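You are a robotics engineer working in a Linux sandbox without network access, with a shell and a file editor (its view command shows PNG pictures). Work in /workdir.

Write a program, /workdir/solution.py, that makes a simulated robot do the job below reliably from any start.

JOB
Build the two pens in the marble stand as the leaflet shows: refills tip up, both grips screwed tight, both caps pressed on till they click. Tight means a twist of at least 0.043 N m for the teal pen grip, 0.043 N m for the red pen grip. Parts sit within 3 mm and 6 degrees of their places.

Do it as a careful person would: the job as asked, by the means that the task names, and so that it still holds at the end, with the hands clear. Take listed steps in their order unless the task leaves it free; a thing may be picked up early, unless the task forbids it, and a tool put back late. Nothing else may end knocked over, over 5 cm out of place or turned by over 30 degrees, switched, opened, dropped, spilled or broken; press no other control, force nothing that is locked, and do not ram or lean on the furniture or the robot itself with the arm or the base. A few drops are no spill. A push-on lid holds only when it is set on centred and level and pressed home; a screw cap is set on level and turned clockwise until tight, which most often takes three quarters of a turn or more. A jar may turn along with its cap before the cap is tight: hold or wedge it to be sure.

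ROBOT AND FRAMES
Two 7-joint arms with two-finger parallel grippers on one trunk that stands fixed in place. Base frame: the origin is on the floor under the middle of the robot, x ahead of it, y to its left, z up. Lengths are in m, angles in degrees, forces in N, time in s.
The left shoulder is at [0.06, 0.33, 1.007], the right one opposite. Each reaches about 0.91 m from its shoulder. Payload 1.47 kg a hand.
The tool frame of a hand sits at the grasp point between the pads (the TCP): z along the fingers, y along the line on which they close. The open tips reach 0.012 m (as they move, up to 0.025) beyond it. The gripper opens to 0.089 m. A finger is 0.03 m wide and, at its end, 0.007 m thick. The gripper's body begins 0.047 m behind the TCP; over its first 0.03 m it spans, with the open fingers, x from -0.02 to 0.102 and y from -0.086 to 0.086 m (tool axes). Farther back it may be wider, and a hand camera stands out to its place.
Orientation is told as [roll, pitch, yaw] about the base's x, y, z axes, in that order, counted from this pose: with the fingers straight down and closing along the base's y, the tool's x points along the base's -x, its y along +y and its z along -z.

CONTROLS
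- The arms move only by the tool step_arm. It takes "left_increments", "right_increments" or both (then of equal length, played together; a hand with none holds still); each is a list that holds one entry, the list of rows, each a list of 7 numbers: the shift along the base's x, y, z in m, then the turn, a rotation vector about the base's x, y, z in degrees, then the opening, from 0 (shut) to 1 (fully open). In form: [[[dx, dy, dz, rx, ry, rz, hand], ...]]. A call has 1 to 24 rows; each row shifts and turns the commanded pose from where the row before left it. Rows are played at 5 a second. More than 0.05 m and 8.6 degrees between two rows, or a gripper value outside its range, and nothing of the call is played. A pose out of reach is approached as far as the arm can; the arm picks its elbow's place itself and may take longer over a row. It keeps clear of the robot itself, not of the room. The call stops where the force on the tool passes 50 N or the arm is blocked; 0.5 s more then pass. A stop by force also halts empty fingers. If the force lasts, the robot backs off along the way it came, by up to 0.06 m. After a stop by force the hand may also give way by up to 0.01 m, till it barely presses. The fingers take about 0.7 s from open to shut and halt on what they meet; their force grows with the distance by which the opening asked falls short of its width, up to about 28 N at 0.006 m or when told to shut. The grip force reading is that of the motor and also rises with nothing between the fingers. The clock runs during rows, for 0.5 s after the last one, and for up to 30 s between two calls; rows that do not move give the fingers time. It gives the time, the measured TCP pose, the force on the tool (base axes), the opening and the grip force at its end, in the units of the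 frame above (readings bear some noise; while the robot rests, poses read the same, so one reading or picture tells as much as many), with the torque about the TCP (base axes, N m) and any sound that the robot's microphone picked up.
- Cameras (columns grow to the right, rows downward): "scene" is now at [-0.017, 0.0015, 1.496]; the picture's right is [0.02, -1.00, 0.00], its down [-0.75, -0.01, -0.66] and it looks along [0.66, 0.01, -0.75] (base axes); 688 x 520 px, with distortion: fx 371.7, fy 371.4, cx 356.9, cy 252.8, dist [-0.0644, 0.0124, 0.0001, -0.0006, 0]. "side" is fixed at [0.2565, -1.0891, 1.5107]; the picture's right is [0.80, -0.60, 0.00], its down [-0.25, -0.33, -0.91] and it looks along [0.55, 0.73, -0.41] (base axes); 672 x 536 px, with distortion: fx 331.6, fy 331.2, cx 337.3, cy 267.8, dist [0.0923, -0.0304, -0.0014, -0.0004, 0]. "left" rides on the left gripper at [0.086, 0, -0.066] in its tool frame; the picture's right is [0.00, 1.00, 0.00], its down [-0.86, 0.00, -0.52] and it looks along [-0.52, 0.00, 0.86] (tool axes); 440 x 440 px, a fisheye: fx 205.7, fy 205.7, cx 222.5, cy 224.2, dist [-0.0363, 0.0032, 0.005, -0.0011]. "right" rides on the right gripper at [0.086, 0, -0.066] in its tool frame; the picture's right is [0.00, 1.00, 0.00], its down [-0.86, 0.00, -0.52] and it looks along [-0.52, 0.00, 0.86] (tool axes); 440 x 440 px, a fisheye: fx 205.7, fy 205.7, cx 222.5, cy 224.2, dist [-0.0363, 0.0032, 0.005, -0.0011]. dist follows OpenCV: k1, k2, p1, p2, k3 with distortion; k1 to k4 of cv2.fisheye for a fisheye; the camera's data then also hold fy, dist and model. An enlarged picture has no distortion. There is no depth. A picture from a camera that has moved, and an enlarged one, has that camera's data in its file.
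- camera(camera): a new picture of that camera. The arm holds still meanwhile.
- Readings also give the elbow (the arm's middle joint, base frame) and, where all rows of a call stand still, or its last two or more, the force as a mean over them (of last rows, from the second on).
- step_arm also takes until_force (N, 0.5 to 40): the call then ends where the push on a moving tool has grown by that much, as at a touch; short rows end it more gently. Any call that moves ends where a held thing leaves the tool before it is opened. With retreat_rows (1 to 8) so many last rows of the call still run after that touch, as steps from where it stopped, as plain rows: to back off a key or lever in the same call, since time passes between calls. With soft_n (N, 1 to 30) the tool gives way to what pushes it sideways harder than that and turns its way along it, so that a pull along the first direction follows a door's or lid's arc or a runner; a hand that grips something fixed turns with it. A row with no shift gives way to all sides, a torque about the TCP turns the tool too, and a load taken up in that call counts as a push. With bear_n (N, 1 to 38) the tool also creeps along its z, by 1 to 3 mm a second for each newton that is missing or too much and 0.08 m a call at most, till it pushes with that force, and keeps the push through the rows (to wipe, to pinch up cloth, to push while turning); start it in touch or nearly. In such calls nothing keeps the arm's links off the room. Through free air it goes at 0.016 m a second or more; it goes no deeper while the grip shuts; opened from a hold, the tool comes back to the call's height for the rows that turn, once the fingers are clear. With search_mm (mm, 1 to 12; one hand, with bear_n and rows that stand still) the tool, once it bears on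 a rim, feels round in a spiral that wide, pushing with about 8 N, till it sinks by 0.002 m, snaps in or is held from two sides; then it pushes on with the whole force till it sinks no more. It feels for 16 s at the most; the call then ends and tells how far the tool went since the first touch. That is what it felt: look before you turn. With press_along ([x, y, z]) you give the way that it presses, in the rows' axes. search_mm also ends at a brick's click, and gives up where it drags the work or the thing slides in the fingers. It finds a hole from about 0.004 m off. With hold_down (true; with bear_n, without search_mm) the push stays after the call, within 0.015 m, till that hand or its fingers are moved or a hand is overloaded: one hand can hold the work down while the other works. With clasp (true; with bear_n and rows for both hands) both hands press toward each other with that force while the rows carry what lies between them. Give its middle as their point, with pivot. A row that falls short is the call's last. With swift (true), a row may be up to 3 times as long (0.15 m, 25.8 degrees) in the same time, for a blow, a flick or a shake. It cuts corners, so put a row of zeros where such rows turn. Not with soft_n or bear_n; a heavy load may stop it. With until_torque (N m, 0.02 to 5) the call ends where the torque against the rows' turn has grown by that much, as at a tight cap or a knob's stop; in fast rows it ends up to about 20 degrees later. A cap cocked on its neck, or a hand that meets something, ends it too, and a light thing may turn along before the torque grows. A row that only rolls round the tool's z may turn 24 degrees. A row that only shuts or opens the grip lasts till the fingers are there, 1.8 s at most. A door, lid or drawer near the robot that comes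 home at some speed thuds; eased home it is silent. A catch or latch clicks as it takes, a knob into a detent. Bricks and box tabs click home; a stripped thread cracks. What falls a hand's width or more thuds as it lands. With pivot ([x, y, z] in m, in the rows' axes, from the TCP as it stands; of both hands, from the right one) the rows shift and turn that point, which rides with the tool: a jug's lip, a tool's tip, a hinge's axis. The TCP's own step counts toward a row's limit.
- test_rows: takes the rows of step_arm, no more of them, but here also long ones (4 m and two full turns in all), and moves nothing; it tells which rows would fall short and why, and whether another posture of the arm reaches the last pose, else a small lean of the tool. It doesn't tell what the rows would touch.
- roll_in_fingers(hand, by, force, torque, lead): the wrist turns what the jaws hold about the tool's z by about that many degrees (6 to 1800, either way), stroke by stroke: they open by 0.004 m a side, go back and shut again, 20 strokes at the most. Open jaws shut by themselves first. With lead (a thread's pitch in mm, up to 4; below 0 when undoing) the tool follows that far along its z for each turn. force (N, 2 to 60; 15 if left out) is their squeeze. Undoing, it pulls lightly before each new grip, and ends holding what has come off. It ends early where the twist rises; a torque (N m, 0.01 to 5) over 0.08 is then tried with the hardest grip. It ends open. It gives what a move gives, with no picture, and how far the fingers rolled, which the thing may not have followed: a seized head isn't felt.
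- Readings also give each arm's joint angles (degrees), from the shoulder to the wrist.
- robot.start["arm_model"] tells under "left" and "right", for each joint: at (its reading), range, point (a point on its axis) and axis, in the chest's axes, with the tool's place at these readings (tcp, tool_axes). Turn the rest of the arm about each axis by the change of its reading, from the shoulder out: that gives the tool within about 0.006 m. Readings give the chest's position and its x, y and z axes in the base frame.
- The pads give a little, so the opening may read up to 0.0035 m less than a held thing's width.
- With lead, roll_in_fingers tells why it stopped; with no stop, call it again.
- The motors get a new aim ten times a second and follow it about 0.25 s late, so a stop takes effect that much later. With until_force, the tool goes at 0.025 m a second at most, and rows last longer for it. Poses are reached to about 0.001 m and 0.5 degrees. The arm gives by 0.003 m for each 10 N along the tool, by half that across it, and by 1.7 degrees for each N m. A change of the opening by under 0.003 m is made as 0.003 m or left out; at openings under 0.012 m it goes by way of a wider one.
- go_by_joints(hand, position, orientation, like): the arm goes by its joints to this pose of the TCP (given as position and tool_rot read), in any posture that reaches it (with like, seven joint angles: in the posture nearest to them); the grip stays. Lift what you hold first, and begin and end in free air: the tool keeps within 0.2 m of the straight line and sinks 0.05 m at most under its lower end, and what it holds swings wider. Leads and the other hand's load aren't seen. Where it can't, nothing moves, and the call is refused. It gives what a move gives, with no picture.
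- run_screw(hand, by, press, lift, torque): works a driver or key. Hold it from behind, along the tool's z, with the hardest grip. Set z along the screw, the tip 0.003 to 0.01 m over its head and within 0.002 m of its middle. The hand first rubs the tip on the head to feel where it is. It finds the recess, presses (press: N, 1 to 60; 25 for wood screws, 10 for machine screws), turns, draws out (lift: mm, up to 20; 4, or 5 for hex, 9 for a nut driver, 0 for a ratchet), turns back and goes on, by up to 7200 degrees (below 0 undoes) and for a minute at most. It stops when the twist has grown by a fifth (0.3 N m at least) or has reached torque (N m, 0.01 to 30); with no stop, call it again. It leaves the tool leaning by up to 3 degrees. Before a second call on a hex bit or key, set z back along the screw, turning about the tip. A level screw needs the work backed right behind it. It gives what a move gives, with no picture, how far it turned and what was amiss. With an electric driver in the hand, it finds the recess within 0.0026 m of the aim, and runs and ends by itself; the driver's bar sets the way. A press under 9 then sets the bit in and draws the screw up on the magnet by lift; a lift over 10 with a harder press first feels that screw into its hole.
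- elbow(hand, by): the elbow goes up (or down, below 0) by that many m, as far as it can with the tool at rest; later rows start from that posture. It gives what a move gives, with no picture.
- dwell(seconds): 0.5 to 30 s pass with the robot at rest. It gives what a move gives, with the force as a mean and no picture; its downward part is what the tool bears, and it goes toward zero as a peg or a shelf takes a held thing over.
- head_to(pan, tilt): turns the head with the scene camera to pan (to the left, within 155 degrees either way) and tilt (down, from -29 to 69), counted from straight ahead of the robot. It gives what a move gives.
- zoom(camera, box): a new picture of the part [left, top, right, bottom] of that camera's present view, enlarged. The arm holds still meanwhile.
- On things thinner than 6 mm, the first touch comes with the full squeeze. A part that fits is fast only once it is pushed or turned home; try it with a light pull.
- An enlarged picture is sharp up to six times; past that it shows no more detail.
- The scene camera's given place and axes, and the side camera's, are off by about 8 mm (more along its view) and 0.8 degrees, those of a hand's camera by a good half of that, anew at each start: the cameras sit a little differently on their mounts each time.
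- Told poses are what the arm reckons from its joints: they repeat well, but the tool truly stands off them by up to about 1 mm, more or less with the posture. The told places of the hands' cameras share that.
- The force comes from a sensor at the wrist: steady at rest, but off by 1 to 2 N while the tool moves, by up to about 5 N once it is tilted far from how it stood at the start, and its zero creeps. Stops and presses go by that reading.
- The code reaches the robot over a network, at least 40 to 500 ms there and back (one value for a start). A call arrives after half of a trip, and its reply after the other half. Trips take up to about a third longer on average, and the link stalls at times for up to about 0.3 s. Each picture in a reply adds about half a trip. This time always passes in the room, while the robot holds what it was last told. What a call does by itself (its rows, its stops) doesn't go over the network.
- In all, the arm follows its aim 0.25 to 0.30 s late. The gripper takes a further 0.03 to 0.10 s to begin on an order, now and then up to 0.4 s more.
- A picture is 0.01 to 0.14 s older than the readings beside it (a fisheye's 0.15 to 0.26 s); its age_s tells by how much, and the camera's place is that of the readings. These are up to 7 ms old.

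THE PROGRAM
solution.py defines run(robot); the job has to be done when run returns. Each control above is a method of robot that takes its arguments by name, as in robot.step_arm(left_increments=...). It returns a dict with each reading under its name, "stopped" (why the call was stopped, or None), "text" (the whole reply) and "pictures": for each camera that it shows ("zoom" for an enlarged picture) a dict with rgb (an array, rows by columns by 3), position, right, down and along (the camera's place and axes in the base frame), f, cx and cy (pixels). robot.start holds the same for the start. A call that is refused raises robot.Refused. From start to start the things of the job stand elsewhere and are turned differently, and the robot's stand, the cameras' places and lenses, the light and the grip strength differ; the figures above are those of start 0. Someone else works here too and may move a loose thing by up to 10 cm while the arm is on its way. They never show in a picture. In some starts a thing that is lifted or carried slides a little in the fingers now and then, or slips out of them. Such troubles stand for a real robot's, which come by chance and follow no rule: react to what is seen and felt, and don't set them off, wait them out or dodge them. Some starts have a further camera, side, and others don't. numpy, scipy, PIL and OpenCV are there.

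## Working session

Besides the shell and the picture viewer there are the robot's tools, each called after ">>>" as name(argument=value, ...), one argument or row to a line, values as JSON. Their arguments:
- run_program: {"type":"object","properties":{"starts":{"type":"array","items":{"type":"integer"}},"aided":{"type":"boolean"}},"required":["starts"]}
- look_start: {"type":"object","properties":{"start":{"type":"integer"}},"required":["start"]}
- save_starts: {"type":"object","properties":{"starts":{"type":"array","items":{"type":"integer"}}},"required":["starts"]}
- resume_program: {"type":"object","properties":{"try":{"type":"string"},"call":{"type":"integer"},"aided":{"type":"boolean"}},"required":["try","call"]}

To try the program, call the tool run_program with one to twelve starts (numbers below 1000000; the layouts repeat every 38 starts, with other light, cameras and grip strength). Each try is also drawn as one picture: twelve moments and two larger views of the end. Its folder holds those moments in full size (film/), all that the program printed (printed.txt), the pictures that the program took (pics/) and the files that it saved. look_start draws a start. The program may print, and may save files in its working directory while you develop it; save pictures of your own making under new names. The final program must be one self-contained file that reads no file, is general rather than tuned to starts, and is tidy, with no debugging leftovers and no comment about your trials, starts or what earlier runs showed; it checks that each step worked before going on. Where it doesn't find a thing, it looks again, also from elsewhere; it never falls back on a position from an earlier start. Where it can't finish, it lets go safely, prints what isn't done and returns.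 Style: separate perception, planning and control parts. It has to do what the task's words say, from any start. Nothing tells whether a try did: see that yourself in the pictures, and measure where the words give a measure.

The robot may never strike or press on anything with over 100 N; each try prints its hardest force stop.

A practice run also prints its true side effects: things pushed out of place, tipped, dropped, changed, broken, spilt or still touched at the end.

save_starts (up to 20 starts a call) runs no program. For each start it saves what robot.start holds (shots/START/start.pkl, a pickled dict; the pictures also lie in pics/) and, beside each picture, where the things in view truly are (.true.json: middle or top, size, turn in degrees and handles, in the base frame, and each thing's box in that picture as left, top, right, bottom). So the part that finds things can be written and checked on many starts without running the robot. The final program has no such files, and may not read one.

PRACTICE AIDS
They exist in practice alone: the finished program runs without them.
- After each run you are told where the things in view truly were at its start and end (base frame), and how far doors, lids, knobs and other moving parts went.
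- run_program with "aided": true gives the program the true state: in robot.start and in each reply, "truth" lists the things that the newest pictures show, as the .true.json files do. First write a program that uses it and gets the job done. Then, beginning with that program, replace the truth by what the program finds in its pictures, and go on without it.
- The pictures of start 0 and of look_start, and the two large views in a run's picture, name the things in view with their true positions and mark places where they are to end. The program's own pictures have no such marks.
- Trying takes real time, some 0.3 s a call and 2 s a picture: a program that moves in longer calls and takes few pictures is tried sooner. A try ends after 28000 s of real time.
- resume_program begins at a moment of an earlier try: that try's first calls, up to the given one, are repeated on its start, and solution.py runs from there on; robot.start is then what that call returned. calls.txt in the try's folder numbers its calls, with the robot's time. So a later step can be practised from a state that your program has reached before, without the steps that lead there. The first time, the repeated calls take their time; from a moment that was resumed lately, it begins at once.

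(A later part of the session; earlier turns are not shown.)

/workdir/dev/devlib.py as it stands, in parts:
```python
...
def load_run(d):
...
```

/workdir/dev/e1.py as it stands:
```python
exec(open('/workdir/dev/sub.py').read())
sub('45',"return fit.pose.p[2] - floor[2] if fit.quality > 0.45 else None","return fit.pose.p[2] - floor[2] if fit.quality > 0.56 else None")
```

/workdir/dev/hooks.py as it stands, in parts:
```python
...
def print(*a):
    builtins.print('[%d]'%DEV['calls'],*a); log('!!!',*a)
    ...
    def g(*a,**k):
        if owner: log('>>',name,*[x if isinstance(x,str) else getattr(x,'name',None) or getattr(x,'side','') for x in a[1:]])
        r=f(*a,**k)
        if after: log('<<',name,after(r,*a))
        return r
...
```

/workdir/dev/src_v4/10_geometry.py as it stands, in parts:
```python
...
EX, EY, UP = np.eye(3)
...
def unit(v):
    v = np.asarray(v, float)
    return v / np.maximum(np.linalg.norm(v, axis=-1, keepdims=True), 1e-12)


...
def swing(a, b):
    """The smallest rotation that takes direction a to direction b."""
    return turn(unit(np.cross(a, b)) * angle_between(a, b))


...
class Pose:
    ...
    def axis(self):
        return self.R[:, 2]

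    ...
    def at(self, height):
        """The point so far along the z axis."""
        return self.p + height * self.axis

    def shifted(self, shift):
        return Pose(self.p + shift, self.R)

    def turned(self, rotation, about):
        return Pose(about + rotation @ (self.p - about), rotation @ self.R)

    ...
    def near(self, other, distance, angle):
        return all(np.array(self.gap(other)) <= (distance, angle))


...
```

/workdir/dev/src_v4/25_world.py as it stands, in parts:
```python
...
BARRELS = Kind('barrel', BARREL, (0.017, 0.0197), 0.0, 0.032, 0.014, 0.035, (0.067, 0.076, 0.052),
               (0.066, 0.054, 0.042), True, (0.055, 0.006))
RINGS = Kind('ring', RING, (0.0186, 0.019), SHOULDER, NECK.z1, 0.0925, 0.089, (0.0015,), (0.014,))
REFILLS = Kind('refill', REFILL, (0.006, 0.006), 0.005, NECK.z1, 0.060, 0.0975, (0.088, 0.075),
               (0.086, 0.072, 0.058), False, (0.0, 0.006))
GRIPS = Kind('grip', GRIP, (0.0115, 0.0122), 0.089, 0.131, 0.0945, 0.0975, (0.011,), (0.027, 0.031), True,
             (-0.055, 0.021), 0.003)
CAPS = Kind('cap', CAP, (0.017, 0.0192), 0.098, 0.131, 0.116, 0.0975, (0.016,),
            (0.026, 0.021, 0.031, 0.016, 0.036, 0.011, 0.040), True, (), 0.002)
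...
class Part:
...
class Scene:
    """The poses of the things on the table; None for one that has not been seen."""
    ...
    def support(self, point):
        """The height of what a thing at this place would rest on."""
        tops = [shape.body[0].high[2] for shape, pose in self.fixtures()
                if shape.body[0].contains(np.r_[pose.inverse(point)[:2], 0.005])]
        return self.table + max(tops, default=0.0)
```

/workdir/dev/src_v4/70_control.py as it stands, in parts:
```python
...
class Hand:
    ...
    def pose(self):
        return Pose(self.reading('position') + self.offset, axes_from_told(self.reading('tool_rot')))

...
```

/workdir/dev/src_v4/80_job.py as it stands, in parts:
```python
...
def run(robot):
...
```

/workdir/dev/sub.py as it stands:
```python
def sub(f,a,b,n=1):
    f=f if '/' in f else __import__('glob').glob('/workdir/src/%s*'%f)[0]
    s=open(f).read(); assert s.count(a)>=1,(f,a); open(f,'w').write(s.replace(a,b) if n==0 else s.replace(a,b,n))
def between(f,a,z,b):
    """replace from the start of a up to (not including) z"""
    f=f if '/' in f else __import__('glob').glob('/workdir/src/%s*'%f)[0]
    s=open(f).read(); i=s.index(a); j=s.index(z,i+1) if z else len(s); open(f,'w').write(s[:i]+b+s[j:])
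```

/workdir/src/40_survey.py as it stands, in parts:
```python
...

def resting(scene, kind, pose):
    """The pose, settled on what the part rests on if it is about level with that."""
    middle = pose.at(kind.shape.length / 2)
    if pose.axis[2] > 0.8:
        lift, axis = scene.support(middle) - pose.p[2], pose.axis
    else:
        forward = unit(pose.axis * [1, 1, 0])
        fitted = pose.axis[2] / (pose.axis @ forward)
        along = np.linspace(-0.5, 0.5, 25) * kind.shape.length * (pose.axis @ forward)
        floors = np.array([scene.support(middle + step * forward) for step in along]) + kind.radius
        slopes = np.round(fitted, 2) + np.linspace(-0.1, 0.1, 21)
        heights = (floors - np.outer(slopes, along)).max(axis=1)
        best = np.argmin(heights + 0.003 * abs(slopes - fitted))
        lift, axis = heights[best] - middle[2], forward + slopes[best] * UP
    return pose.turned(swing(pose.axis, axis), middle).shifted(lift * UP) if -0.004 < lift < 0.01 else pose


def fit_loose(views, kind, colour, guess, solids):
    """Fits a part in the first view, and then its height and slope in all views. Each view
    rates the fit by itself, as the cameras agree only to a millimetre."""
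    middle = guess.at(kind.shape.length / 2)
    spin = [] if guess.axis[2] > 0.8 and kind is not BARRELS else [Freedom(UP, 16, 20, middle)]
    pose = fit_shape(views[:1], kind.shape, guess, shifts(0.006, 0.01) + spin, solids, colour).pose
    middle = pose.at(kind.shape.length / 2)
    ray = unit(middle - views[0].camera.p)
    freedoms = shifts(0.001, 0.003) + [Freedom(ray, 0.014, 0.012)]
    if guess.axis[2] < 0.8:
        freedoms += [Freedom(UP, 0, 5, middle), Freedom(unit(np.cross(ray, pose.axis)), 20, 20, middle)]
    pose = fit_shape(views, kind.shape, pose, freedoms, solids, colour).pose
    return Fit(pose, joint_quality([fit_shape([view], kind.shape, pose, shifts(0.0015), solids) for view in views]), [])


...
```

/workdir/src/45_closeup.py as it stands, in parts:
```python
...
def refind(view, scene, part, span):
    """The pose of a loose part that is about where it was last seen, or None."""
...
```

```bash
cd /workdir && cat > dev/t_refind.py <<'E'
# replays refind() of lying parts, and resting() of survey fits, against the truth
exec(open('/workdir/dev/devlib.py').read())
from multiprocessing import Pool
KIND={'CAP':CAPS,'REFILL':REFILLS,'GRIP':GRIPS,'BARREL':BARRELS,'RING':RINGS}
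def scene_of(f):
    s=Scene()
    for n,p in f['solids']:
        if n in('STAND','RACK','BOARD'): setattr(s,n.lower(),Pose(*p))
        elif n in KIND: s.loose.append(Part(KIND[n],None,Pose(*p)))
    return s
def err(pose,kind,vs):
    m=pose.at(kind.shape.length/2)
    T=[t for v in vs for t in (v.truth or []) if kind.name in t['name'] and 'rack' not in t['name']]
    if not T: return None
    t=min(T,key=lambda t:np.linalg.norm(np.array(t['centre'])-m)); d=m-np.array(t['centre']); f=unit(pose.axis*[1,1,0])
    return np.array([d@f*1000,d@np.cross(UP,f)*1000,d[2]*1000,np.degrees(np.arcsin(pose.axis[2]))-(90-t['tilt'])]).round(1),t['tilt']
def work(run):
    V,F=load_run(run); out=[]
    for i,f in enumerate(F):
        if f['shape'] not in KIND or 'o' in f['tags'] or abs(f['pose'][1][2,2])>.8: continue
        kind=KIND[f['shape']]
        if len(f['tags'])==1 and len(f['free'])==4 and abs(f['free'][3][1]-6)<1e-6:
            v=V[f['tags'][0]]; s=scene_of(f); part=Part(kind,f['colour'],Pose(*f['guess'])); s.loose.append(part)
            old=Pose(*f['pose']); g=F[i+1]
            if g['q']>f['q']+.06 and not Pose(*g['pose']).near(old,.005,5): old=Pose(*g['pose'])
            new=refind(v,s,part,f['free'][0][1])
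            out.append(('refind',run[-8:],v.tag,kind.name,'q %.2f %.2f'%(f['q'],g['q']),err(old,kind,[v]),new and err(new,kind,[v])))
        elif len(f['tags'])==2 and len(f['free'])==5 and f['q']>.5:
            vs=[V[t] for t in f['tags']]; old=Pose(*f['pose']); e=err(old,kind,vs)
            if e and np.hypot(*e[0][:2])<6 and F[i+1]['q']+F[i+2]['q']>1.3: out.append(('survey',run[-8:],f['tags'][0],kind.name,'q %.2f'%f['q'],e,err(resting(scene_of(f),kind,old),kind,vs)))
    return out
R=sum(Pool(2).map(work,sorted(sum([glob.glob('/workdir/runs/%s*'%a) for a in sys.argv[1:]],[]))),[])
pickle.dump(R,open('/tmp/refind.pkl','wb'))
bad=lambda e:not e or abs(e[0][0])>2.5 or abs(e[0][1])>1.5 or abs(e[0][2])>1.5 or abs(e[0][3])>3
for r in R:
    if r[5] and (bad(r[6]) or r[0]=='refind' and bad(r[5])): print(*r[:5],'tilt',r[5][1],'old',r[5][0],'new',r[6] and r[6][0])
print(len(R))
E
time python3 dev/t_refind.py 026 027 028 | cut -c1-160
```

```text
survey start106 46 cap q 0.66 tilt 90 old [ 3.3  0.2  1.2 -3.4] new [ 3.3  0.2  0.6 -0. ]
survey start107 42 cap q 0.67 tilt 75 old [ 1.  -1.4  0.2 -0.5] new [ 1.  -1.4 -2.  -5.9]
survey start107 42 cap q 0.71 tilt 75 old [  3.2   1.6  -2.3 -29. ] new [  3.2   1.6  -2.2 -23.5]
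survey start107 123 cap q 0.73 tilt 75 old [ 0.8 -1.4 -0.8 -1.7] new [ 0.8 -1.4 -2.4 -7. ]
survey start107 123 cap q 0.76 tilt 75 old [  1.    1.6  -1.8 -28.1] new [  1.    1.6  -2.7 -22.4]
refind start107 356 cap q 0.73 0.81 tilt 90 old [ 0.2 -1.6  0.4  0. ] new [ 0.2 -1.6  0.4  0. ]
refind start107 358 cap q 0.81 0.79 tilt 90 old [ 0.7 -1.8  0.8  0. ] new [ 0.7 -1.6  0.6  0. ]
refind start107 431 cap q 0.78 0.67 tilt 75 old [-0.4 -1.6 -0.9 -1.7] new [-0.3 -1.6 -0.9 -1.7]
refind start107 433 cap q 0.67 1.00 tilt 0 old [   0.     0.  -106.2    0. ] new [-1.  -1.3 -1.  -1.7]
survey start111 41 cap q 0.65 tilt 90 old [ 4.3  3.9 -3.3  2.1] new [ 4.3  3.9 -0.2  0. ]
survey start111 41 cap q 0.61 tilt 90 old [-0.1 -3.  -0.9 -1.7] new [-0.1 -3.  -0.2 -0. ]
survey start111 43 cap q 0.68 tilt 90 old [ 3.7  0.4  0.5 -0.6] new [ 3.7  0.4 -0.2 -0. ]
refind start111 351 cap q 0.73 0.81 tilt 90 old [ 0.3 -2.1 -0.1 -0. ] new [ 0.3 -2.6 -0.1 -0. ]
refind start111 353 cap q 0.81 0.78 tilt 90 old [ 0.6 -1.9  0.3 -0. ] new [ 0.6 -1.9  0.2 -0. ]
refind start111 371 cap q 0.77 0.96 tilt 90 old [ 0.   0.  15.3  nan] new [ 0.4 -0.2  0.1  0. ]
survey start111 392 cap q 0.72 tilt 90 old [ 5.4  1.  -0.6 -1. ] new [ 5.4  1.  -0.2 -0. ]
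survey start111 392 cap q 0.74 tilt 90 old [-2.7 -0.6 -2.   3.2] new [-2.7 -0.6 -0.2 -0. ]
survey start111 439 cap q 0.59 tilt 90 old [ 3.8  0.6 -0.9  1.3] new [ 3.8  0.6 -0.2  0. ]
refind start111 449 cap q 0.76 0.97 tilt 90 old [ 0.   0.  15.3  nan] new [ 0.1 -0.7  0.1  0. ]
survey start111 470 cap q 0.68 tilt 90 old [ 5.4  0.9 -0.5 -1.1] new [ 5.4  0.9 -0.2 -0. ]
survey start111 470 cap q 0.73 tilt 90 old [-2.6 -0.5 -1.9  3.4] new [-2.6 -0.5 -0.2 -0. ]
refind start111 480 cap q 0.72 0.81 tilt 90 old [ 87.8 165.  164.3  89.2] new [ 1.3 -0.3  0.1  0. ]
refind start111 575 cap q 0.77 0.90 tilt 0 old [-48.8  86.2  40.5   nan] new [-2.5 -1.7  0.6 -0. ]
refind start113 330 cap q 0.71 1.00 tilt 90 old [ 0.   0.  14.7 90. ] new [ 0.5 -0.8 -0.3  0. ]
survey start113 348 cap q 0.66 tilt 90 old [ 4.1  1.  -0.6 -0.2] new [ 4.1  1.  -0.8 -0. ]
survey start113 372 cap q 0.51 tilt 90 old [ 4.2 -0.7  0.  -0.8] new [ 4.2 -0.7 -0.8 -0. ]
survey start122 42 cap q 0.69 tilt 90 old [ 3.5  2.6  3.8 -1.8] new [ 3.5  2.6 -0.2 -0. ]
survey start122 44 cap q 0.61 tilt 90 old [ 4.  -0.2  3.9 -1.4] new [ 4.  -0.2  3.9 -1.4]
survey start122 208 cap q 0.68 tilt 90 old [4.  0.1 0.7 0.3] new [ 4.   0.1 -0.2 -0. ]
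survey start122 210 cap q 0.59 tilt 90 old [ 3.9 -0.1  2.4 -1.6] new [ 3.9 -0.1 -0.2 -0. ]
survey start122 220 cap q 0.66 tilt 90 old [ 4.2  1.3 -0.1 -0.9] new [ 4.2  1.3 -0.2 -0. ]
survey start122 222 cap q 0.58 tilt 90 old [ 5.   0.7  4.6 -6.6] new [ 5.   0.7  4.6 -6.6]
survey start122 255 cap q 0.69 tilt 90 old [3.9 0.2 0.8 0.4] new [ 3.9  0.2 -0.2  0. ]
survey start122 267 cap q 0.68 tilt 90 old [ 4.1  0.6 -0.6 -0.7] new [ 4.1  0.6 -0.2 -0. ]
survey start122 281 cap q 0.60 tilt 90 old [ 4.1 -0.1  4.3 -0.8] new [ 4.1 -0.1  4.3 -0.8]
survey start122 298 cap q 0.65 tilt 90 old [3.6 0.5 1.5 0.5] new [ 3.6  0.5 -0.2  0. ]
survey start122 311 cap q 0.68 tilt 90 old [ 4.   0.2 -0.8 -0.4] new [ 4.   0.2 -0.2  0. ]
survey start122 323 cap q 0.69 tilt 90 old [ 3.9 -0.2 -2.8 -1.1] new [ 3.9 -0.2 -0.2 -0. ]
survey start122 345 cap q 0.58 tilt 90 old [ 3.7 -0.   2.7 -2.1] new [ 3.7 -0.  -0.2  0. ]
survey start122 355 cap q 0.67 tilt 90 old [ 4.  -0.6 -2.  -0.5] new [ 4.  -0.6 -0.2 -0. ]
survey start122 370 cap q 0.62 tilt 90 old [ 3.9 -0.1  3.5 -1.3] new [ 3.9 -0.1 -0.2  0. ]
refind start122 374 grip q 0.22 0.98 tilt 2 old [   0.     0.  -104.7    2. ] new None
survey start122 395 cap q 0.69 tilt 90 old [ 4.4  0.7 -0.4  0.1] new [ 4.4  0.7 -0.2  0. ]
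survey start122 410 cap q 0.56 tilt 90 old [ 3.9  0.1  4.1 -1.4] new [ 3.9  0.1  4.1 -1.4]
survey _start76 42 cap q 0.67 tilt 90 old [  2.2   1.3   0.1 -10.2] new [ 2.2  1.3  2.3 -4.6]
refind _start76 371 cap q 0.79 0.89 tilt 0 old [-92.9  39.2  41.1   nan] new [-0.4 -2.   0.5 -0. ]
survey _start77 41 cap q 0.64 tilt 90 old [4.7 1.  1.8 0.2] new [ 4.7  1.  -0.2  0. ]
survey _start77 43 cap q 0.53 tilt 70 old [ -1.4  -0.6   1.  -11.4] new [-1.4 -0.6  0.3 -6. ]
survey _start77 43 cap q 0.62 tilt 70 old [  5.4   1.2  -0.6 -40.4] new [  5.4   1.2  -1.7 -36.2]
survey _start77 290 cap q 0.68 tilt 90 old [4.1 0.5 1.6 1.1] new [ 4.1  0.5 -0.2  0. ]
survey _start77 304 cap q 0.65 tilt 90 old [4.2 1.1 0.4 1.3] new [ 4.2  1.1 -0.2  0. ]
survey _start77 306 cap q 0.59 tilt 70 old [ -1.6  -1.6   2.  -23.5] new [ -1.6  -1.6   3.2 -17.7]
survey _start77 306 cap q 0.71 tilt 70 old [  5.1   0.7  -2.1 -39.8] new [  5.1   0.7  -1.3 -36.7]
survey _start77 316 cap q 0.67 tilt 90 old [4.5 0.9 1.3 0.3] new [ 4.5  0.9 -0.2  0. ]
survey _start77 318 cap q 0.65 tilt 70 old [  5.2   0.9  -1.  -40.4] new [  5.2   0.9  -1.3 -36.7]
survey _start77 349 cap q 0.66 tilt 90 old [4.5 1.2 0.5 1.7] new [ 4.5  1.2 -0.2 -0. ]
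survey _start77 351 cap q 0.66 tilt 70 old [ -2.   -1.8   2.9 -21.9] new [ -2.   -1.8   2.9 -21.9]
survey _start77 351 cap q 0.76 tilt 70 old [  5.3   0.8  -1.5 -40.2] new [  5.3   0.8  -2.1 -35.1]
survey _start77 361 cap q 0.66 tilt 90 old [4.6 0.9 1.5 0.5] new [ 4.6  0.9 -0.2  0. ]
survey _start77 363 cap q 0.56 tilt 70 old [ -1.2  -0.5   0.9 -11.1] new [-1.2 -0.5  0.2 -5.4]
survey _start77 363 cap q 0.64 tilt 70 old [  5.3   0.9  -1.1 -40.4] new [  5.3   0.9  -1.7 -36.2]
survey _start77 381 cap q 0.69 tilt 90 old [4.2 0.4 1.4 1.1] new [ 4.2  0.4 -0.2  0. ]
survey _start77 395 cap q 0.73 tilt 90 old [4.1 1.1 0.2 0.6] new [ 4.1  1.1 -0.2  0. ]
survey _start77 397 cap q 0.60 tilt 70 old [ -2.1  -2.4   3.6 -19.5] new [ -2.1  -2.4   2.2 -13.7]
survey _start77 397 cap q 0.70 tilt 70 old [  5.2   0.8  -1.8 -39.7] new [  5.2   0.8  -1.3 -36.7]
survey _start77 407 cap q 0.62 tilt 90 old [4.4 0.6 1.5 0.4] new [ 4.4  0.6 -0.2  0. ]
survey _start77 421 cap q 0.67 tilt 90 old [4.2 0.3 1.2 1. ] new [ 4.2  0.3 -0.2  0. ]
survey _start77 433 cap q 0.75 tilt 90 old [4.2 1.2 0.2 0.7] new [ 4.2  1.2 -0.2 -0. ]
survey _start77 435 cap q 0.63 tilt 70 old [ -1.9  -1.8   2.7 -21.5] new [ -1.9  -1.8   2.8 -16. ]
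survey _start77 435 cap q 0.72 tilt 70 old [  5.2   0.6  -2.  -39.8] new [  5.2   0.6  -1.3 -36.7]
survey _start77 445 cap q 0.64 tilt 90 old [4.6 0.8 1.7 0.3] new [ 4.6  0.8 -0.2  0. ]
survey _start77 465 cap q 0.67 tilt 90 old [4.2 0.4 1.6 1.3] new [ 4.2  0.4 -0.2  0. ]
survey _start77 467 cap q 0.60 tilt 70 old [  2.3   0.5   1.6 -40.7] new [  2.3   0.5  -1.9 -35.6]
survey _start77 477 cap q 0.71 tilt 90 old [4.2 1.3 0.7 0.3] new [ 4.2  1.3 -0.2  0. ]
survey _start77 479 cap q 0.71 tilt 70 old [  5.4   0.9  -1.6 -39.8] new [  5.4   0.9  -2.4 -34.6]
survey _start77 489 cap q 0.61 tilt 90 old [4.6 0.8 1.6 0.1] new [ 4.6  0.8 -0.2  0. ]
survey _start77 491 cap q 0.53 tilt 70 old [  4.8   1.6   3.3 -41.6] new [  4.8   1.6   3.3 -41.6]
survey _start82 40 cap q 0.71 tilt 90 old [ 4.3  0.3 -0.4 -0.7] new [ 4.3  0.3 -0.5 -0. ]
refind _start82 397 cap q 0.56 0.73 tilt 90 old [214.8   6.5 149.7  88. ] new [-1.  -0.4  0.3  0. ]
refind _start82 463 cap q 0.54 0.74 tilt 0 old [-34.1 -78.5  39.8  -0.4] new [-2.1 -0.8 -1.2  0. ]
survey _start86 43 cap q 0.62 tilt 73 old [  5.2   1.2  -0.7 -33.4] new [  5.2   1.2  -2.6 -27.8]
refind _start86 322 cap q 0.79 0.81 tilt 90 old [-0.4 -1.6  0.7 -0. ] new [-0.5 -1.6  0.5 -0. ]
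survey _start91 41 cap q 0.67 tilt 90 old [5.1 1.3 1.5 1.7] new [5.1 1.3 1.4 0. ]
survey _start91 43 cap q 0.74 tilt 90 old [3.4 0.4 0.3 1. ] new [ 3.4  0.4  1.4 -0. ]
refind _start91 397 cap q 0.73 0.72 tilt 90 old [-0.4 -1.2  1.6  0. ] new [-0.3 -1.2  1.5  0. ]
refind _start91 399 cap q 0.72 0.83 tilt 90 old [-102.1  -53.   164.2   89.3] new [ 1.1 -0.3  0.9  0. ]
refind _start91 462 cap q 0.79 0.86 tilt 0 old [ 33.4 -78.6  42.4   nan] new [ 0.2 -0.9  1.3 -0. ]
survey _start99 43 cap q 0.74 tilt 90 old [ 4.1  0.8  1.4 -3.6] new [ 4.1  0.8  0.5 -0. ]
refind _start99 424 cap q 0.79 0.75 tilt 90 old [ 0.  -1.6  0.5  0. ] new [ 0.  -1.6  0.4  0. ]
refind _start99 426 cap q 0.75 0.82 tilt 0 old [-13.   86.3  41.2  -0.3] new [-0.1 -1.4  0.6  0. ]
survey start153 63 cap q 0.62 tilt 90 old [ 4.5  0.1  0.1 -0.2] new [ 4.5  0.1  1.  -0. ]
survey start153 423 cap q 0.72 tilt 90 old [ 2.1 -1.7  1.1 -1.1] new [ 2.1 -1.7  1.  -0. ]
survey start153 423 cap q 0.82 tilt 90 old [-0.7  1.7  1.1  0.7] new [-0.7  1.7  1.   0. ]
refind start153 438 cap q 0.83 0.83 tilt 90 old [ 0.3  1.9  1.1 -0. ] new [ 0.3  1.9  1.1 -0. ]
refind start153 443 cap q 0.81 0.80 tilt 90 old [ 0.4  1.6  0.6 -0. ] new [ 0.4  1.6  0.6 -0. ]
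refind start153 514 cap q 0.75 0.76 tilt 70 old [-0.8 -1.  -2.  -2.3] new [-0.8 -1.  -2.  -2.3]
refind start153 516 cap q 0.65 0.86 tilt 70 old [-1.3 -0.7 -1.8 -2.3] new [-1.3 -0.7 -1.8 -2.3]
survey start158 62 cap q 0.64 tilt 90 old [-1.8 -2.2 -3.3 -2.2] new [-1.8 -2.2  0.4 -0. ]
survey start158 64 cap q 0.63 tilt 90 old [ 5.3 -0.4 -1.5 -1.6] new [ 5.3 -0.4 -0.6 -0. ]
survey start161 64 cap q 0.68 tilt 90 old [3.  0.2 2.3 2. ] new [3.  0.2 0.8 0. ]
survey start164 220 cap q 0.67 tilt 90 old [ 4.3  1.6 -3.9  2.8] new [4.3 1.6 0.7 0. ]
survey start164 222 refill q 0.65 tilt 90 old [-0.8 -2.5 -5.9 -7.1] new [-0.8 -2.5  2.1 -1.7]
refind start164 240 refill q 0.82 0.85 tilt 90 old [-1.6 -1.2 -5.9 -7.1] new [-0.7 -1.1 -5.9 -7.1]
refind start164 242 refill q 0.65 0.75 tilt 90 old [-4.9 -1.3 -6.   1.3] new [-1.6  0.7  0.8 -0.6]
survey start164 259 cap q 0.64 tilt 90 old [ 4.8  0.2  0.9 -0.3] new [ 4.8  0.2  0.7 -0. ]
survey start164 261 cap q 0.67 tilt 90 old [-2.4  1.5  5.8 -0. ] new [-2.4  1.5  5.8 -0. ]
refind start164 529 cap q 0.41 0.76 tilt 90 old [-0.7 -1.  -1.7 -0.7] new [ 0.4 -1.   0.6 -0. ]
survey start165 63 cap q 0.65 tilt 90 old [ 3.  -0.6 -1.  -2.3] new [ 3.  -0.6  0.4 -0. ]
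survey start166 67 cap q 0.64 tilt 90 old [ 0.9 -0.5  3.7  2.9] new [ 0.9 -0.5  3.7  2.9]
survey start166 67 cap q 0.63 tilt 90 old [ 3.1  0.7  4.1 -3.2] new [ 3.1  0.7  4.1 -3.2]
survey start166 136 cap q 0.55 tilt 90 old [ 3.3 -0.   2.6 -2.5] new [ 3.3 -0.  -0.7 -0. ]
survey start166 185 cap q 0.65 tilt 90 old [ 4.   0.9  2.  -2.2] new [ 4.   0.9  1.3 -0. ]
survey start166 187 cap q 0.71 tilt 90 old [ 0.9 -1.8  4.8  3.2] new [ 0.9 -1.8  4.8  3.2]
survey start166 187 cap q 0.73 tilt 90 old [ 3.   2.   5.  -4.1] new [ 3.   2.   5.  -4.1]
survey start166 212 cap q 0.59 tilt 90 old [ 3.2  0.5  3.  -2.5] new [ 3.2  0.5 -0.7 -0. ]
refind start166 458 cap q 0.92 0.92 tilt 90 old [-0.2 -1.4  1.7  0. ] new [-0.2 -1.4  1.7  0. ]
survey start168 64 cap q 0.70 tilt 90 old [4.7 0.7 0.  2.3] new [4.7 0.7 0.4 0. ]
refind start168 453 cap q 0.79 0.80 tilt 90 old [-0.3 -1.6  0.4  0. ] new [-0.3 -1.6  0.4  0. ]
survey start169 62 cap q 0.76 tilt 90 old [ 0.4 -1.6 -0.7  0.7] new [ 0.4 -1.6  0.4  0. ]
survey start169 62 cap q 0.65 tilt 90 old [ 1.1  1.6 -0.8 -0.4] new [ 1.1  1.6  0.4 -0. ]
survey start169 148 cap q 0.60 tilt 90 old [ 2.8 -0.2  0.9 -1.6] new [ 2.8 -0.2  0.4 -0. ]
survey start169 150 cap q 0.76 tilt 90 old [ 0.6 -2.3 -1.2  1.5] new [ 0.6 -2.3  0.4  0. ]
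survey start169 150 cap q 0.68 tilt 90 old [ 0.9  2.2 -1.2 -1.6] new [ 0.9  2.2  0.4 -0. ]
refind start169 451 cap q 0.73 0.73 tilt 90 old [-0.3 -1.8  0.4  0. ] new [-0.3 -1.8  0.4  0. ]
refind start169 453 cap q 0.89 0.90 tilt 90 old [ 0.  -1.8  0.6  0. ] new [ 0.  -1.8  0.6  0. ]
survey start172 65 cap q 0.66 tilt 90 old [-1.  -2.   1.3 -0. ] new [-1.  -2.   1.1  0. ]
survey start172 67 cap q 0.61 tilt 90 old [ 2.9  1.9  4.9 -1.3] new [ 2.9  1.9  1.1 -0. ]
survey start172 67 cap q 0.61 tilt 90 old [-0.3 -1.8  1.9  0.9] new [-0.3 -1.8  1.1  0. ]
refind start172 421 cap q 0.81 0.81 tilt 90 old [ 1.  -1.7  1.1  0. ] new [ 1.  -1.7  1.1  0. ]
refind start172 423 cap q 0.74 0.73 tilt 90 old [-0.3 -1.8  1.6  0. ] new [-0.3 -1.8  1.6  0. ]
survey start173 61 cap q 0.69 tilt 90 old [ 3.3  0.4  3.5 -1.6] new [ 3.3  0.4  0.5 -0. ]
survey start179 63 cap q 0.67 tilt 90 old [ 5.5  0.7  1.4 -0.6] new [5.5 0.7 0.1 0. ]
survey start184 65 cap q 0.64 tilt 90 old [ 4.8 -0.1  5.4 -0.9] new [ 4.8 -0.1  5.4 -0.9]
refind start184 362 cap q 0.54 0.79 tilt 90 old [ -5.8  -0.5 -11.8  -0.6] new [ -3.3  -0.5 -11.8  -0.6]
survey start192 100 cap q 0.69 tilt 90 old [ 4.4 -0.5 -0.7 -0.6] new [ 4.4 -0.5  0.5 -0. ]
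survey start192 275 cap q 0.71 tilt 90 old [ 4.4 -0.6 -0.7 -0.9] new [ 4.4 -0.6  0.5 -0. ]
survey start192 357 cap q 0.67 tilt 90 old [ 3.5 -0.3 -2.  -0.3] new [ 3.5 -0.3  0.5 -0. ]
refind start192 416 refill q 0.56 0.57 tilt 110 old [ 1.4 -0.3  4.   3.9] new [1.7 0.9 4.  3.9]
refind start192 418 refill q 0.59 0.61 tilt 110 old [ 0.9 -0.4  3.9  3.9] new [ 0.9 -0.4  3.9  3.9]
survey start192 449 cap q 0.53 tilt 90 old [3.6 0.2 2.6 0.8] new [ 3.6  0.2  0.5 -0. ]
survey start192 476 refill q 0.70 tilt 110 old [ 1.2 -0.4  5.3  3.4] new [ 1.2 -0.4  5.3  3.4]
refind start192 491 refill q 0.49 0.69 tilt 110 old [-13.6   0.1  -4.   30.8] new [ 2.6 -2.6  5.3  3.4]
refind start192 493 refill q 0.67 0.89 tilt 110 old [-19.7   0.8  -6.2  -9.5] new [-22.5   0.8  -6.1  -9.5]
survey start192 587 cap q 0.65 tilt 90 old [ 3.8 -0.1 -1.3 -0.2] new [ 3.8 -0.1  0.5 -0. ]
survey start193 65 cap q 0.67 tilt 90 old [ 4.4  0.6  2.3 -0.5] new [ 4.4  0.6  0.8 -0. ]
survey start193 101 cap q 0.60 tilt 90 old [ 4.6  1.   1.8 -0.4] new [ 4.6  1.   0.8 -0. ]
survey start193 273 cap q 0.66 tilt 90 old [ 4.5  0.9  2.2 -0. ] new [ 4.5  0.9  0.8 -0. ]
survey start193 297 cap q 0.65 tilt 90 old [ 4.4  0.9  1.7 -0.3] new [ 4.4  0.9  0.8 -0. ]
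refind start193 340 refill q 0.74 0.75 tilt 90 old [-2.2  2.3 -3.9  0.8] new [-2.2  2.3 -3.9  0.8]
refind start193 342 refill q 0.72 0.80 tilt 90 old [-4.9  0.7 -3.9  0.8] new [-5.   0.7 -3.9  0.8]
refind start193 382 refill q 0.83 0.81 tilt 90 old [ 0.8  2.4  0.3 -0. ] new [ 0.8  2.4  0.3 -0. ]
survey start193 433 cap q 0.65 tilt 90 old [ 4.4  0.6  2.2 -0.8] new [ 4.4  0.6  0.8 -0. ]
survey start195 63 cap q 0.69 tilt 90 old [ 4.1 -0.7 -0.7 -0.4] new [ 4.1 -0.7  0.9  0. ]
survey start195 99 cap q 0.62 tilt 90 old [ 4.2  0.1 -0.  -1.1] new [ 4.2  0.1  0.9 -0. ]
survey start195 176 cap q 0.70 tilt 90 old [ 4.4 -0.9 -0.4  0.5] new [ 4.4 -0.9  0.9 -0. ]
survey start195 302 cap q 0.63 tilt 90 old [ 4.4  0.  -0.2 -1.1] new [ 4.4  0.   0.9 -0. ]
refind start195 349 refill q 0.85 0.96 tilt 90 old [ 0.4 -1.  -1.4  4. ] new [ 0.5 -1.   0.4  0. ]
refind start195 351 refill q 0.79 0.75 tilt 90 old [-0.4 -1.9 -1.3  4. ] new [0.8 1.  0.4 0. ]
survey start195 402 cap q 0.72 tilt 90 old [ 0.9 -2.9 -3.9 -2.3] new [ 0.9 -2.9  0.9 -0. ]
survey start197 94 cap q 0.72 tilt 90 old [-2.  -1.7  1.7  1.2] new [-2.  -1.7  0.9  0. ]
survey start197 96 cap q 0.58 tilt 90 old [ 3.   1.1  0.9 -1.5] new [3.  1.1 0.9 0. ]
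survey start197 268 cap q 0.71 tilt 90 old [-2.  -1.6  3.   1.2] new [-2.  -1.6  0.9  0. ]
refind start197 312 refill q 0.59 0.71 tilt 76 old [ 1.  -2.2 -3.7 -4.4] new [ 0.1 -0.5  0.8  0. ]
refind start197 314 refill q 0.86 0.84 tilt 76 old [ 0.7 -1.1 -3.7 -4.4] new [ 0.7 -1.1 -3.7 -4.4]
survey start197 360 cap q 0.72 tilt 90 old [-2.  -1.8  2.1  1.1] new [-2.  -1.8  0.9  0. ]
survey start201 368 cap q 0.64 tilt 90 old [ 3.3 -0.8 -5.5 -3.1] new [ 3.3 -0.8 -0.2 -0. ]
survey start201 370 cap q 0.65 tilt 90 old [ 3.1  1.3 -1.1 -0.3] new [3.1 1.3 0.8 0. ]
survey start201 463 cap q 0.64 tilt 90 old [ 3.7 -0.8 -4.9 -2.1] new [ 3.7 -0.8 -0.2 -0. ]
survey start201 465 cap q 0.65 tilt 90 old [ 3.2  0.7 -0.4 -1.1] new [ 3.2  0.7  0.8 -0. ]
survey start201 657 cap q 0.67 tilt 90 old [ 3.3  1.2 -0.6 -0.1] new [ 3.3  1.2  0.8 -0. ]
survey start208 63 cap q 0.68 tilt 90 old [ 4.5  0.7  1.9 -0.1] new [ 4.5  0.7  0.5 -0. ]
survey start208 264 cap q 0.64 tilt 90 old [ 3.5  0.5  3.4 -1.3] new [ 3.5  0.5  0.5 -0. ]
survey start208 266 cap q 0.68 tilt 90 old [ 4.2  1.   0.9 -0.9] new [ 4.2  1.   0.5 -0. ]
survey start208 268 refill q 0.78 tilt 90 old [ 0.8 -1.7  0.7  0.2] new [ 0.8 -1.7 -0.  -0. ]
refind start208 308 refill q 0.68 0.83 tilt 90 old [-5.  -1.4 -3.9 15.9] new [ 0.4 -1.3 -0.  -0. ]
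refind start208 344 refill q 0.79 0.84 tilt 90 old [ 1.6 -1.7 -0.  -0. ] new [ 1.6 -1.7 -0.  -0. ]
refind start208 346 refill q 0.63 0.64 tilt 90 old [ 0.9 -1.6 -0.1 -0. ] new [ 0.9 -1.6 -0.1 -0. ]
refind start208 361 refill q 0.83 0.84 tilt 90 old [-0.3 -2.  -0.   0. ] new [-0.2 -1.9 -0.   0. ]
survey start208 411 cap q 0.66 tilt 90 old [ 4.9  0.2  0.1 -0.2] new [ 4.9  0.2  0.5 -0. ]
survey start208 437 cap q 0.66 tilt 90 old [ 4.3  0.8  1.3 -0.9] new [ 4.3  0.8  0.5 -0. ]
refind start208 486 grip q 0.15 0.17 tilt 90 old [  0.9   5.    8.9 -10.8] new None
survey start208 523 cap q 0.68 tilt 90 old [ 4.2  0.5  1.9 -0.9] new [ 4.2  0.5  0.5 -0. ]
survey start209 67 cap q 0.68 tilt 90 old [5.3 0.5 0.7 0.7] new [5.3 0.5 0.8 0. ]
survey start209 102 cap q 0.72 tilt 90 old [ 5.2  1.2 -0.1 -0.2] new [ 5.2  1.2  0.8 -0. ]
survey start209 211 cap q 0.71 tilt 90 old [5.  0.5 1.3 0.3] new [5.  0.5 0.8 0. ]
survey start209 276 cap q 0.71 tilt 90 old [ 2.6  1.3 -0.3  0.1] new [2.6 1.3 0.8 0. ]
refind start209 374 refill q 0.88 0.87 tilt 90 old [-0.5 -2.   0.3  0. ] new [-0.4 -2.   0.3  0. ]
refind start209 376 refill q 0.62 0.55 tilt 90 old [-0.4 -1.6  0.3  0. ] new [ 0.8 -0.   0.2  0. ]
survey start209 425 cap q 0.71 tilt 90 old [5.  0.5 1.  0.5] new [ 5.   0.5  0.8 -0. ]
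survey start212 63 cap q 0.66 tilt 90 old [ 3.   1.8  2.7 -0. ] new [ 3.   1.8  0.7 -0. ]
survey start212 63 cap q 0.75 tilt 90 old [ 1.3 -1.8  2.8  0.6] new [ 1.3 -1.8  0.7  0. ]
survey start212 95 cap q 0.70 tilt 90 old [ 0.7 -1.7  1.4 -1.8] new [ 0.7 -1.7  0.7  0. ]
survey start212 95 cap q 0.70 tilt 90 old [ 3.   2.5  0.4 -0.4] new [ 3.   2.5  0.7 -0. ]
survey start212 97 cap q 0.72 tilt 90 old [ 2.7  2.2 -0.5  0.5] new [2.7 2.2 0.7 0. ]
survey start212 97 cap q 0.59 tilt 90 old [ 1.4 -2.1  0.4  0.1] new [ 1.4 -2.1  0.7  0. ]
survey start212 212 cap q 0.65 tilt 90 old [4.2 1.3 2.4 0. ] new [4.2 1.3 0.7 0. ]
survey start212 276 cap q 0.65 tilt 90 old [ 2.3  1.9  1.2 -4.6] new [ 2.3  1.9  0.7 -0. ]
survey start212 276 cap q 0.72 tilt 90 old [ 1.2 -2.   2.8  0.8] new [ 1.2 -2.   0.7  0. ]
survey start212 288 cap q 0.76 tilt 90 old [ 0.8 -1.8  2.9 -0.5] new [ 0.8 -1.8  0.7 -0. ]
survey start212 288 cap q 0.73 tilt 90 old [ 3.1  2.2  1.1 -0.6] new [ 3.1  2.2  0.7 -0. ]
survey start212 290 cap q 0.72 tilt 90 old [2.7 2.1 0.1 0.1] new [2.7 2.1 0.7 0. ]
survey start212 290 cap q 0.59 tilt 90 old [ 1.4 -1.9  1.3 -0.2] new [ 1.4 -1.9  0.7 -0. ]
survey start212 353 cap q 0.66 tilt 90 old [ 3.5  1.3  2.8 -1. ] new [ 3.5  1.3  0.7 -0. ]
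survey start212 355 cap q 0.65 tilt 90 old [ 2.6  1.7  1.1 -4.4] new [ 2.6  1.7  0.7 -0. ]
survey start212 355 cap q 0.77 tilt 90 old [ 1.  -1.8  2.6  0.7] new [ 1.  -1.8  0.7  0. ]
refind start212 371 refill q 0.76 0.86 tilt 90 old [-2.5  0.2 -6.1 -1. ] new [ 1.6  0.3  0.2 -0. ]
refind start212 373 refill q 0.62 0.00 tilt 90 old [-8.1 -1.1 -6.  -1. ] new [-8.1 -1.1 -6.  -1. ]
survey start212 384 cap q 0.76 tilt 90 old [ 0.8 -1.6  2.6 -0.5] new [ 0.8 -1.6  0.7 -0. ]
survey start212 384 cap q 0.71 tilt 90 old [ 3.2  2.1  1.  -0.2] new [ 3.2  2.1  0.7 -0. ]
survey start212 386 cap q 0.72 tilt 90 old [2.6 1.9 0.1 0.4] new [2.6 1.9 0.7 0. ]
survey start212 386 cap q 0.61 tilt 90 old [ 1.4 -1.8  1.4 -0.3] new [ 1.4 -1.8  0.7 -0. ]
survey start212 388 refill q 0.71 tilt 90 old [ 1.1  1.6 -0.7 -0.4] new [ 1.1  1.6  0.2 -0. ]
refind start212 404 refill q 0.49 0.50 tilt 90 old [ 0.9 -2.6  0.1 -0. ] new [-4.2  0.6  0.1 -0. ]
survey start212 414 cap q 0.68 tilt 90 old [4.1 1.3 2.  0.4] new [4.1 1.3 0.7 0. ]
survey start212 418 refill q 0.78 tilt 90 old [ 1.1 -1.9  2.4  2.5] new [ 1.1 -1.9  0.2  0. ]
refind start212 436 refill q 0.71 0.87 tilt 90 old [-4.9  0.9 -4.2 -1. ] new [0.7 0.7 0.1 0. ]
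survey start212 449 cap q 0.65 tilt 90 old [ 2.9  1.9  3.2 -0. ] new [ 2.9  1.9  0.7 -0. ]
survey start212 449 cap q 0.77 tilt 90 old [ 1.4 -1.9  3.3  0.8] new [ 1.4 -1.9  0.7 -0. ]
refind start212 465 refill q 0.81 0.95 tilt 90 old [-2.5  0.6 -6.2 -1.6] new [ 1.2  0.7  0.2 -0. ]
refind start212 467 refill q 0.71 0.00 tilt 90 old [-7.4 -0.6 -6.2 -1.6] new [-7.4 -0.6 -6.2 -1.6]
survey start212 478 cap q 0.70 tilt 90 old [ 0.8 -2.3  1.5 -0.2] new [ 0.8 -2.3  0.7 -0. ]
survey start212 478 cap q 0.70 tilt 90 old [ 3.1  2.2  1.1 -0.5] new [ 3.1  2.2  0.7 -0. ]
survey start212 480 cap q 0.73 tilt 90 old [ 2.5  2.  -0.   0.2] new [2.5 2.  0.7 0. ]
survey start212 480 cap q 0.63 tilt 90 old [ 1.5 -2.   1.6 -0.2] new [ 1.5 -2.   0.7  0. ]
refind start212 497 refill q 0.80 0.89 tilt 90 old [-2.7  0.3 -6.  -0.8] new [1.5 0.4 0.2 0. ]
refind start212 499 refill q 0.58 0.00 tilt 90 old [-7.8 -1.  -6.  -0.8] new [-7.8 -1.  -6.  -0.8]
survey start214 63 cap q 0.62 tilt 90 old [3.9 0.6 3.5 0.1] new [3.9 0.6 0.7 0. ]
survey start214 97 cap q 0.78 tilt 90 old [ 4.   0.5  1.9 -0.3] new [ 4.   0.5  0.7 -0. ]
survey start214 99 cap q 0.65 tilt 90 old [ 4.  -0.2  2.5 -0.7] new [ 4.  -0.2  0.7 -0. ]
survey start214 213 cap q 0.56 tilt 90 old [4.4 0.8 0.6 2.5] new [ 4.4  0.8  0.7 -0. ]
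survey start214 276 cap q 0.68 tilt 90 old [ 4.   0.3  4.1 -0. ] new [ 4.   0.3  0.7 -0. ]
survey start214 302 cap q 0.75 tilt 90 old [ 4.1  0.7  1.8 -0. ] new [ 4.1  0.7  0.7 -0. ]
survey start214 304 cap q 0.65 tilt 90 old [ 4.2 -0.   2.5 -0.4] new [ 4.2 -0.   0.7  0. ]
refind start214 348 refill q 0.45 0.45 tilt 0 old [  58.3   33.3  -48.3 -105. ] new None
survey start214 373 cap q 0.67 tilt 90 old [3.9 0.2 4.1 0. ] new [3.9 0.2 0.7 0. ]
survey start214 389 cap q 0.74 tilt 90 old [ 4.   0.7  1.9 -0. ] new [4.  0.7 0.7 0. ]
survey start214 391 cap q 0.68 tilt 90 old [ 4.   0.1  2.6 -0.5] new [ 4.   0.1  0.7 -0. ]
refind start214 407 refill q 0.00 0.22 tilt 0 old [  65.5   33.7  -50.8 -101.7] new None
survey start214 433 cap q 0.66 tilt 90 old [ 4.   0.4  4.  -0.1] new [4.  0.4 0.7 0. ]
survey start214 449 cap q 0.76 tilt 90 old [ 4.1  0.5  1.7 -0.4] new [ 4.1  0.5  0.7 -0. ]
survey start214 451 cap q 0.67 tilt 90 old [ 3.8 -0.2  2.3 -0.8] new [ 3.8 -0.2  0.7 -0. ]
refind start214 469 refill q 0.23 0.00 tilt 0 old [  67.5   32.9  -51.2 -102.1] new None
survey start214 494 cap q 0.66 tilt 90 old [4.  0.4 4.  0.1] new [4.  0.4 0.7 0. ]
survey start214 510 cap q 0.75 tilt 90 old [ 4.1  0.6  2.  -0.3] new [ 4.1  0.6  0.7 -0. ]
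survey start214 512 cap q 0.65 tilt 90 old [ 4.1 -0.2  2.8 -0.3] new [ 4.1 -0.2  0.7  0. ]
refind start214 529 refill q 0.28 0.31 tilt 0 old [ 48.3  -0.1 -61.8 -91.8] new None
survey start214 554 cap q 0.63 tilt 90 old [4.1 0.4 3.8 0. ] new [4.1 0.4 0.7 0. ]
survey start214 570 cap q 0.75 tilt 90 old [ 4.   0.7  1.8 -0.6] new [4.  0.7 0.7 0. ]
survey start214 572 cap q 0.68 tilt 90 old [ 3.8 -0.   2.4 -1. ] new [ 3.8 -0.   0.7 -0. ]
refind start214 589 refill q 0.00 0.00 tilt 0 old [  67.7   28.7  -51.1 -101.8] new None
refind start214 618 refill q 0.33 0.38 tilt 0 old [ 25.   -6.8 -32.8 -90. ] new None
survey start215 97 cap q 0.61 tilt 90 old [ 3.8  0.3 -0.5 -0.7] new [3.8 0.3 0.3 0. ]
survey start215 211 cap q 0.61 tilt 90 old [ 3.7 -0.7  1.2  0. ] new [ 3.7 -0.7  0.3  0. ]
survey start215 307 cap q 0.58 tilt 90 old [ 3.8 -0.8  2.1  0.1] new [ 3.8 -0.8  0.3 -0. ]
survey start215 401 cap q 0.68 tilt 90 old [ 4.1  0.   1.5 -2.5] new [ 4.1  0.   0.3 -0. ]
survey start215 403 cap q 0.55 tilt 90 old [ 3.6 -0.8  2.3  0.2] new [ 3.6 -0.8  0.3 -0. ]
survey start215 445 cap q 0.58 tilt 90 old [ 3.1 -0.3  0.7  0.5] new [ 3.1 -0.3  0.3  0. ]
survey start215 505 cap q 0.65 tilt 90 old [ 4.2 -0.2  0.9 -2.1] new [ 4.2 -0.2  0.3 -0. ]
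survey start215 507 cap q 0.62 tilt 90 old [ 3.6 -0.8  1.  -0.2] new [ 3.6 -0.8  0.3 -0. ]
survey start215 607 cap q 0.55 tilt 90 old [ 3.8 -0.9  1.7  0. ] new [ 3.8 -0.9  0.3  0. ]
survey start216 97 cap q 0.62 tilt 90 old [ 4.5  0.8 -0.1 -0.4] new [4.5 0.8 0.3 0. ]
survey start216 206 cap q 0.68 tilt 90 old [ 4.3  0.6  3.1 -1.5] new [ 4.3  0.6  0.3 -0. ]
survey start216 208 cap q 0.80 tilt 90 old [ 0.7 -2.1 -0.4  2.4] new [ 0.7 -2.1  0.3 -0. ]
survey start216 208 cap q 0.73 tilt 90 old [ 0.8  2.  -0.3 -2.6] new [ 0.8  2.   0.3 -0. ]
survey start216 298 cap q 0.71 tilt 90 old [-0.3 -1.7 -0.1  0.3] new [-0.3 -1.7  0.3  0. ]
survey start216 298 cap q 0.65 tilt 90 old [ 4.3  1.6 -0.2 -0.9] new [ 4.3  1.6  0.3 -0. ]
refind start216 346 refill q 0.87 0.90 tilt 90 old [ 0.2  2.2 -0.3  0. ] new [ 0.2  2.2 -0.3  0. ]
survey start216 400 cap q 0.66 tilt 90 old [ 4.7  0.8  3.9 -0.8] new [ 4.7  0.8  0.3 -0. ]
survey start218 209 cap q 0.70 tilt 90 old [  5.2  -1.    3.4 -12.3] new [ 5.2 -1.   3.7 -6.8]
refind start218 323 refill q 0.78 0.81 tilt 90 old [ 1.1 -1.6  0.5 -0. ] new [ 1.  -1.6  0.5 -0. ]
refind start218 368 refill q 0.59 0.62 tilt 90 old [ 3.1 -0.7  0.5  0. ] new [ 0.7 -0.   0.4  0. ]
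survey start218 416 cap q 0.73 tilt 90 old [  4.9  -0.4   2.9 -12.7] new [ 4.9 -0.4  3.7 -6.8]
757/workdir/dev/t_refind.py:16: RuntimeWarning: invalid value encountered in arcsin
  return np.array([d@f*1000,d@np.cross(UP,f)*1000,d[2]*1000,np.degrees(np.arcsin(pose.axis[2]))-(90-t['tilt'])]).round(1),t['tilt']
/workdir/dev/t_refind.py:16: RuntimeWarning: invalid value encountered in arcsin
  return np.array([d@f*1000,d@np.cross(UP,f)*1000,d[2]*1000,np.degrees(np.arcsin(pose.axis[2]))-(90-t['tilt'])]).round(1),t['tilt']

real	1m19.257s
user	2m14.340s
sys	0m12.367s
```

```bash
cd /workdir && python3 - <<'E'
exec(open('dev/sub.py').read())
between('40','def resting(scene, kind, pose):','def fit_loose(','''def resting(scene, kind, pose):
    """The pose, set on what the part rests on if it is about level with that, or has sunk into it."""
    middle = pose.at(kind.shape.length / 2)
    if pose.axis[2] > 0.8:
        lift = scene.support(middle) - pose.p[2]
        return pose.shifted(lift * UP) if abs(lift) < 0.004 else pose
    lower_end = pose.at(0 if pose.axis[2] > 0 else kind.shape.length)
    lift, end_lift = (scene.support(point) + kind.radius - point[2] for point in (middle, lower_end))
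    if abs(pose.axis[2]) < 0.13 and -0.005 < lift < 0.01:
        return pose.turned(swing(pose.axis, pose.axis * [1, 1, 0]), middle).shifted(lift * UP)
    return pose.shifted(end_lift * UP) if 0 < end_lift < 0.01 else pose


''')
sub('/workdir/dev/t_refind.py',"bad=lambda e:not e or abs(e[0][0])>2.5 or abs(e[0][1])>1.5 or abs(e[0][2])>1.5 or abs(e[0][3])>3","bad=lambda e:not e or abs(e[0][2])>2.5 or 4<abs(e[0][3])<20")
sub('/workdir/dev/t_refind.py',"if r[5] and (bad(r[6]) or r[0]=='refind' and bad(r[5])):","if r[5] and r[5][1] and bad(r[6]) and not(r[0]=='survey' and abs(r[5][0][0])>2.6):")
E
python3 dev/t_refind.py 026 027 028 2>/dev/null| cut -c1-130 | head -50
```

```text
refind start122 374 grip q 0.22 0.98 tilt 2 old [   0.     0.  -104.7    2. ] new None
survey _start76 42 cap q 0.67 tilt 90 old [  2.2   1.3   0.1 -10.2] new [  2.2   1.3   4.6 -10.2]
survey _start77 43 cap q 0.53 tilt 70 old [ -1.4  -0.6   1.  -11.4] new [ -1.4  -0.6   1.  -11.4]
survey _start77 306 cap q 0.59 tilt 70 old [ -1.6  -1.6   2.  -23.5] new [ -1.6  -1.6   5.2 -23.5]
survey _start77 351 cap q 0.66 tilt 70 old [ -2.   -1.8   2.9 -21.9] new [ -2.   -1.8   2.9 -21.9]
survey _start77 363 cap q 0.56 tilt 70 old [ -1.2  -0.5   0.9 -11.1] new [ -1.2  -0.5   0.9 -11.1]
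survey _start77 397 cap q 0.60 tilt 70 old [ -2.1  -2.4   3.6 -19.5] new [ -2.1  -2.4   3.6 -19.5]
survey _start77 435 cap q 0.63 tilt 70 old [ -1.9  -1.8   2.7 -21.5] new [ -1.9  -1.8   4.4 -21.5]
refind start164 240 refill q 0.82 0.85 tilt 90 old [-1.6 -1.2 -5.9 -7.1] new [-0.7 -1.1 -5.9 -7.1]
survey start164 261 cap q 0.67 tilt 90 old [-2.4  1.5  5.8 -0. ] new [-2.4  1.5  5.8 -0. ]
survey start166 187 cap q 0.71 tilt 90 old [ 0.9 -1.8  4.8  3.2] new [ 0.9 -1.8  4.8  3.2]
refind start184 362 cap q 0.54 0.79 tilt 90 old [ -5.8  -0.5 -11.8  -0.6] new [ -2.9  -0.5 -10.9   0. ]
survey start192 375 refill q 0.74 tilt 110 old [ 0.4 -0.2  4.   3.9] new [ 0.4 -0.2  4.   3.9]
refind start192 416 refill q 0.56 0.57 tilt 110 old [ 1.4 -0.3  4.   3.9] new [1.7 0.9 4.  3.9]
refind start192 418 refill q 0.59 0.61 tilt 110 old [ 0.9 -0.4  3.9  3.9] new [ 0.9 -0.4  3.9  3.9]
survey start192 476 refill q 0.70 tilt 110 old [ 1.2 -0.4  5.3  3.4] new [ 1.2 -0.4  5.3  3.4]
refind start192 491 refill q 0.49 0.69 tilt 110 old [-13.6   0.1  -4.   30.8] new [ 2.6 -2.6  5.3  3.4]
refind start192 493 refill q 0.67 0.89 tilt 110 old [-19.7   0.8  -6.2  -9.5] new [-22.5   0.8  -6.1  -9.5]
refind start193 340 refill q 0.74 0.75 tilt 90 old [-2.2  2.3 -3.9  0.8] new [-2.2  2.3 -3.9  0.8]
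refind start193 342 refill q 0.72 0.80 tilt 90 old [-4.9  0.7 -3.9  0.8] new [-5.   0.7 -3.9  0.8]
refind start197 312 refill q 0.59 0.71 tilt 76 old [ 1.  -2.2 -3.7 -4.4] new [ 0.3 -2.  -2.9 -3.3]
refind start197 314 refill q 0.86 0.84 tilt 76 old [ 0.7 -1.1 -3.7 -4.4] new [ 0.7 -1.1 -3.7 -4.4]
refind start208 486 grip q 0.15 0.17 tilt 90 old [  0.9   5.    8.9 -10.8] new None
refind start212 373 refill q 0.62 0.00 tilt 90 old [-8.1 -1.1 -6.  -1. ] new [-8.1 -1.1 -6.  -1. ]
refind start212 467 refill q 0.71 0.00 tilt 90 old [-7.4 -0.6 -6.2 -1.6] new [-7.4 -0.6 -6.2 -1.6]
refind start212 499 refill q 0.58 0.00 tilt 90 old [-7.8 -1.  -6.  -0.8] new [-7.8 -1.  -6.  -0.8]
757
```

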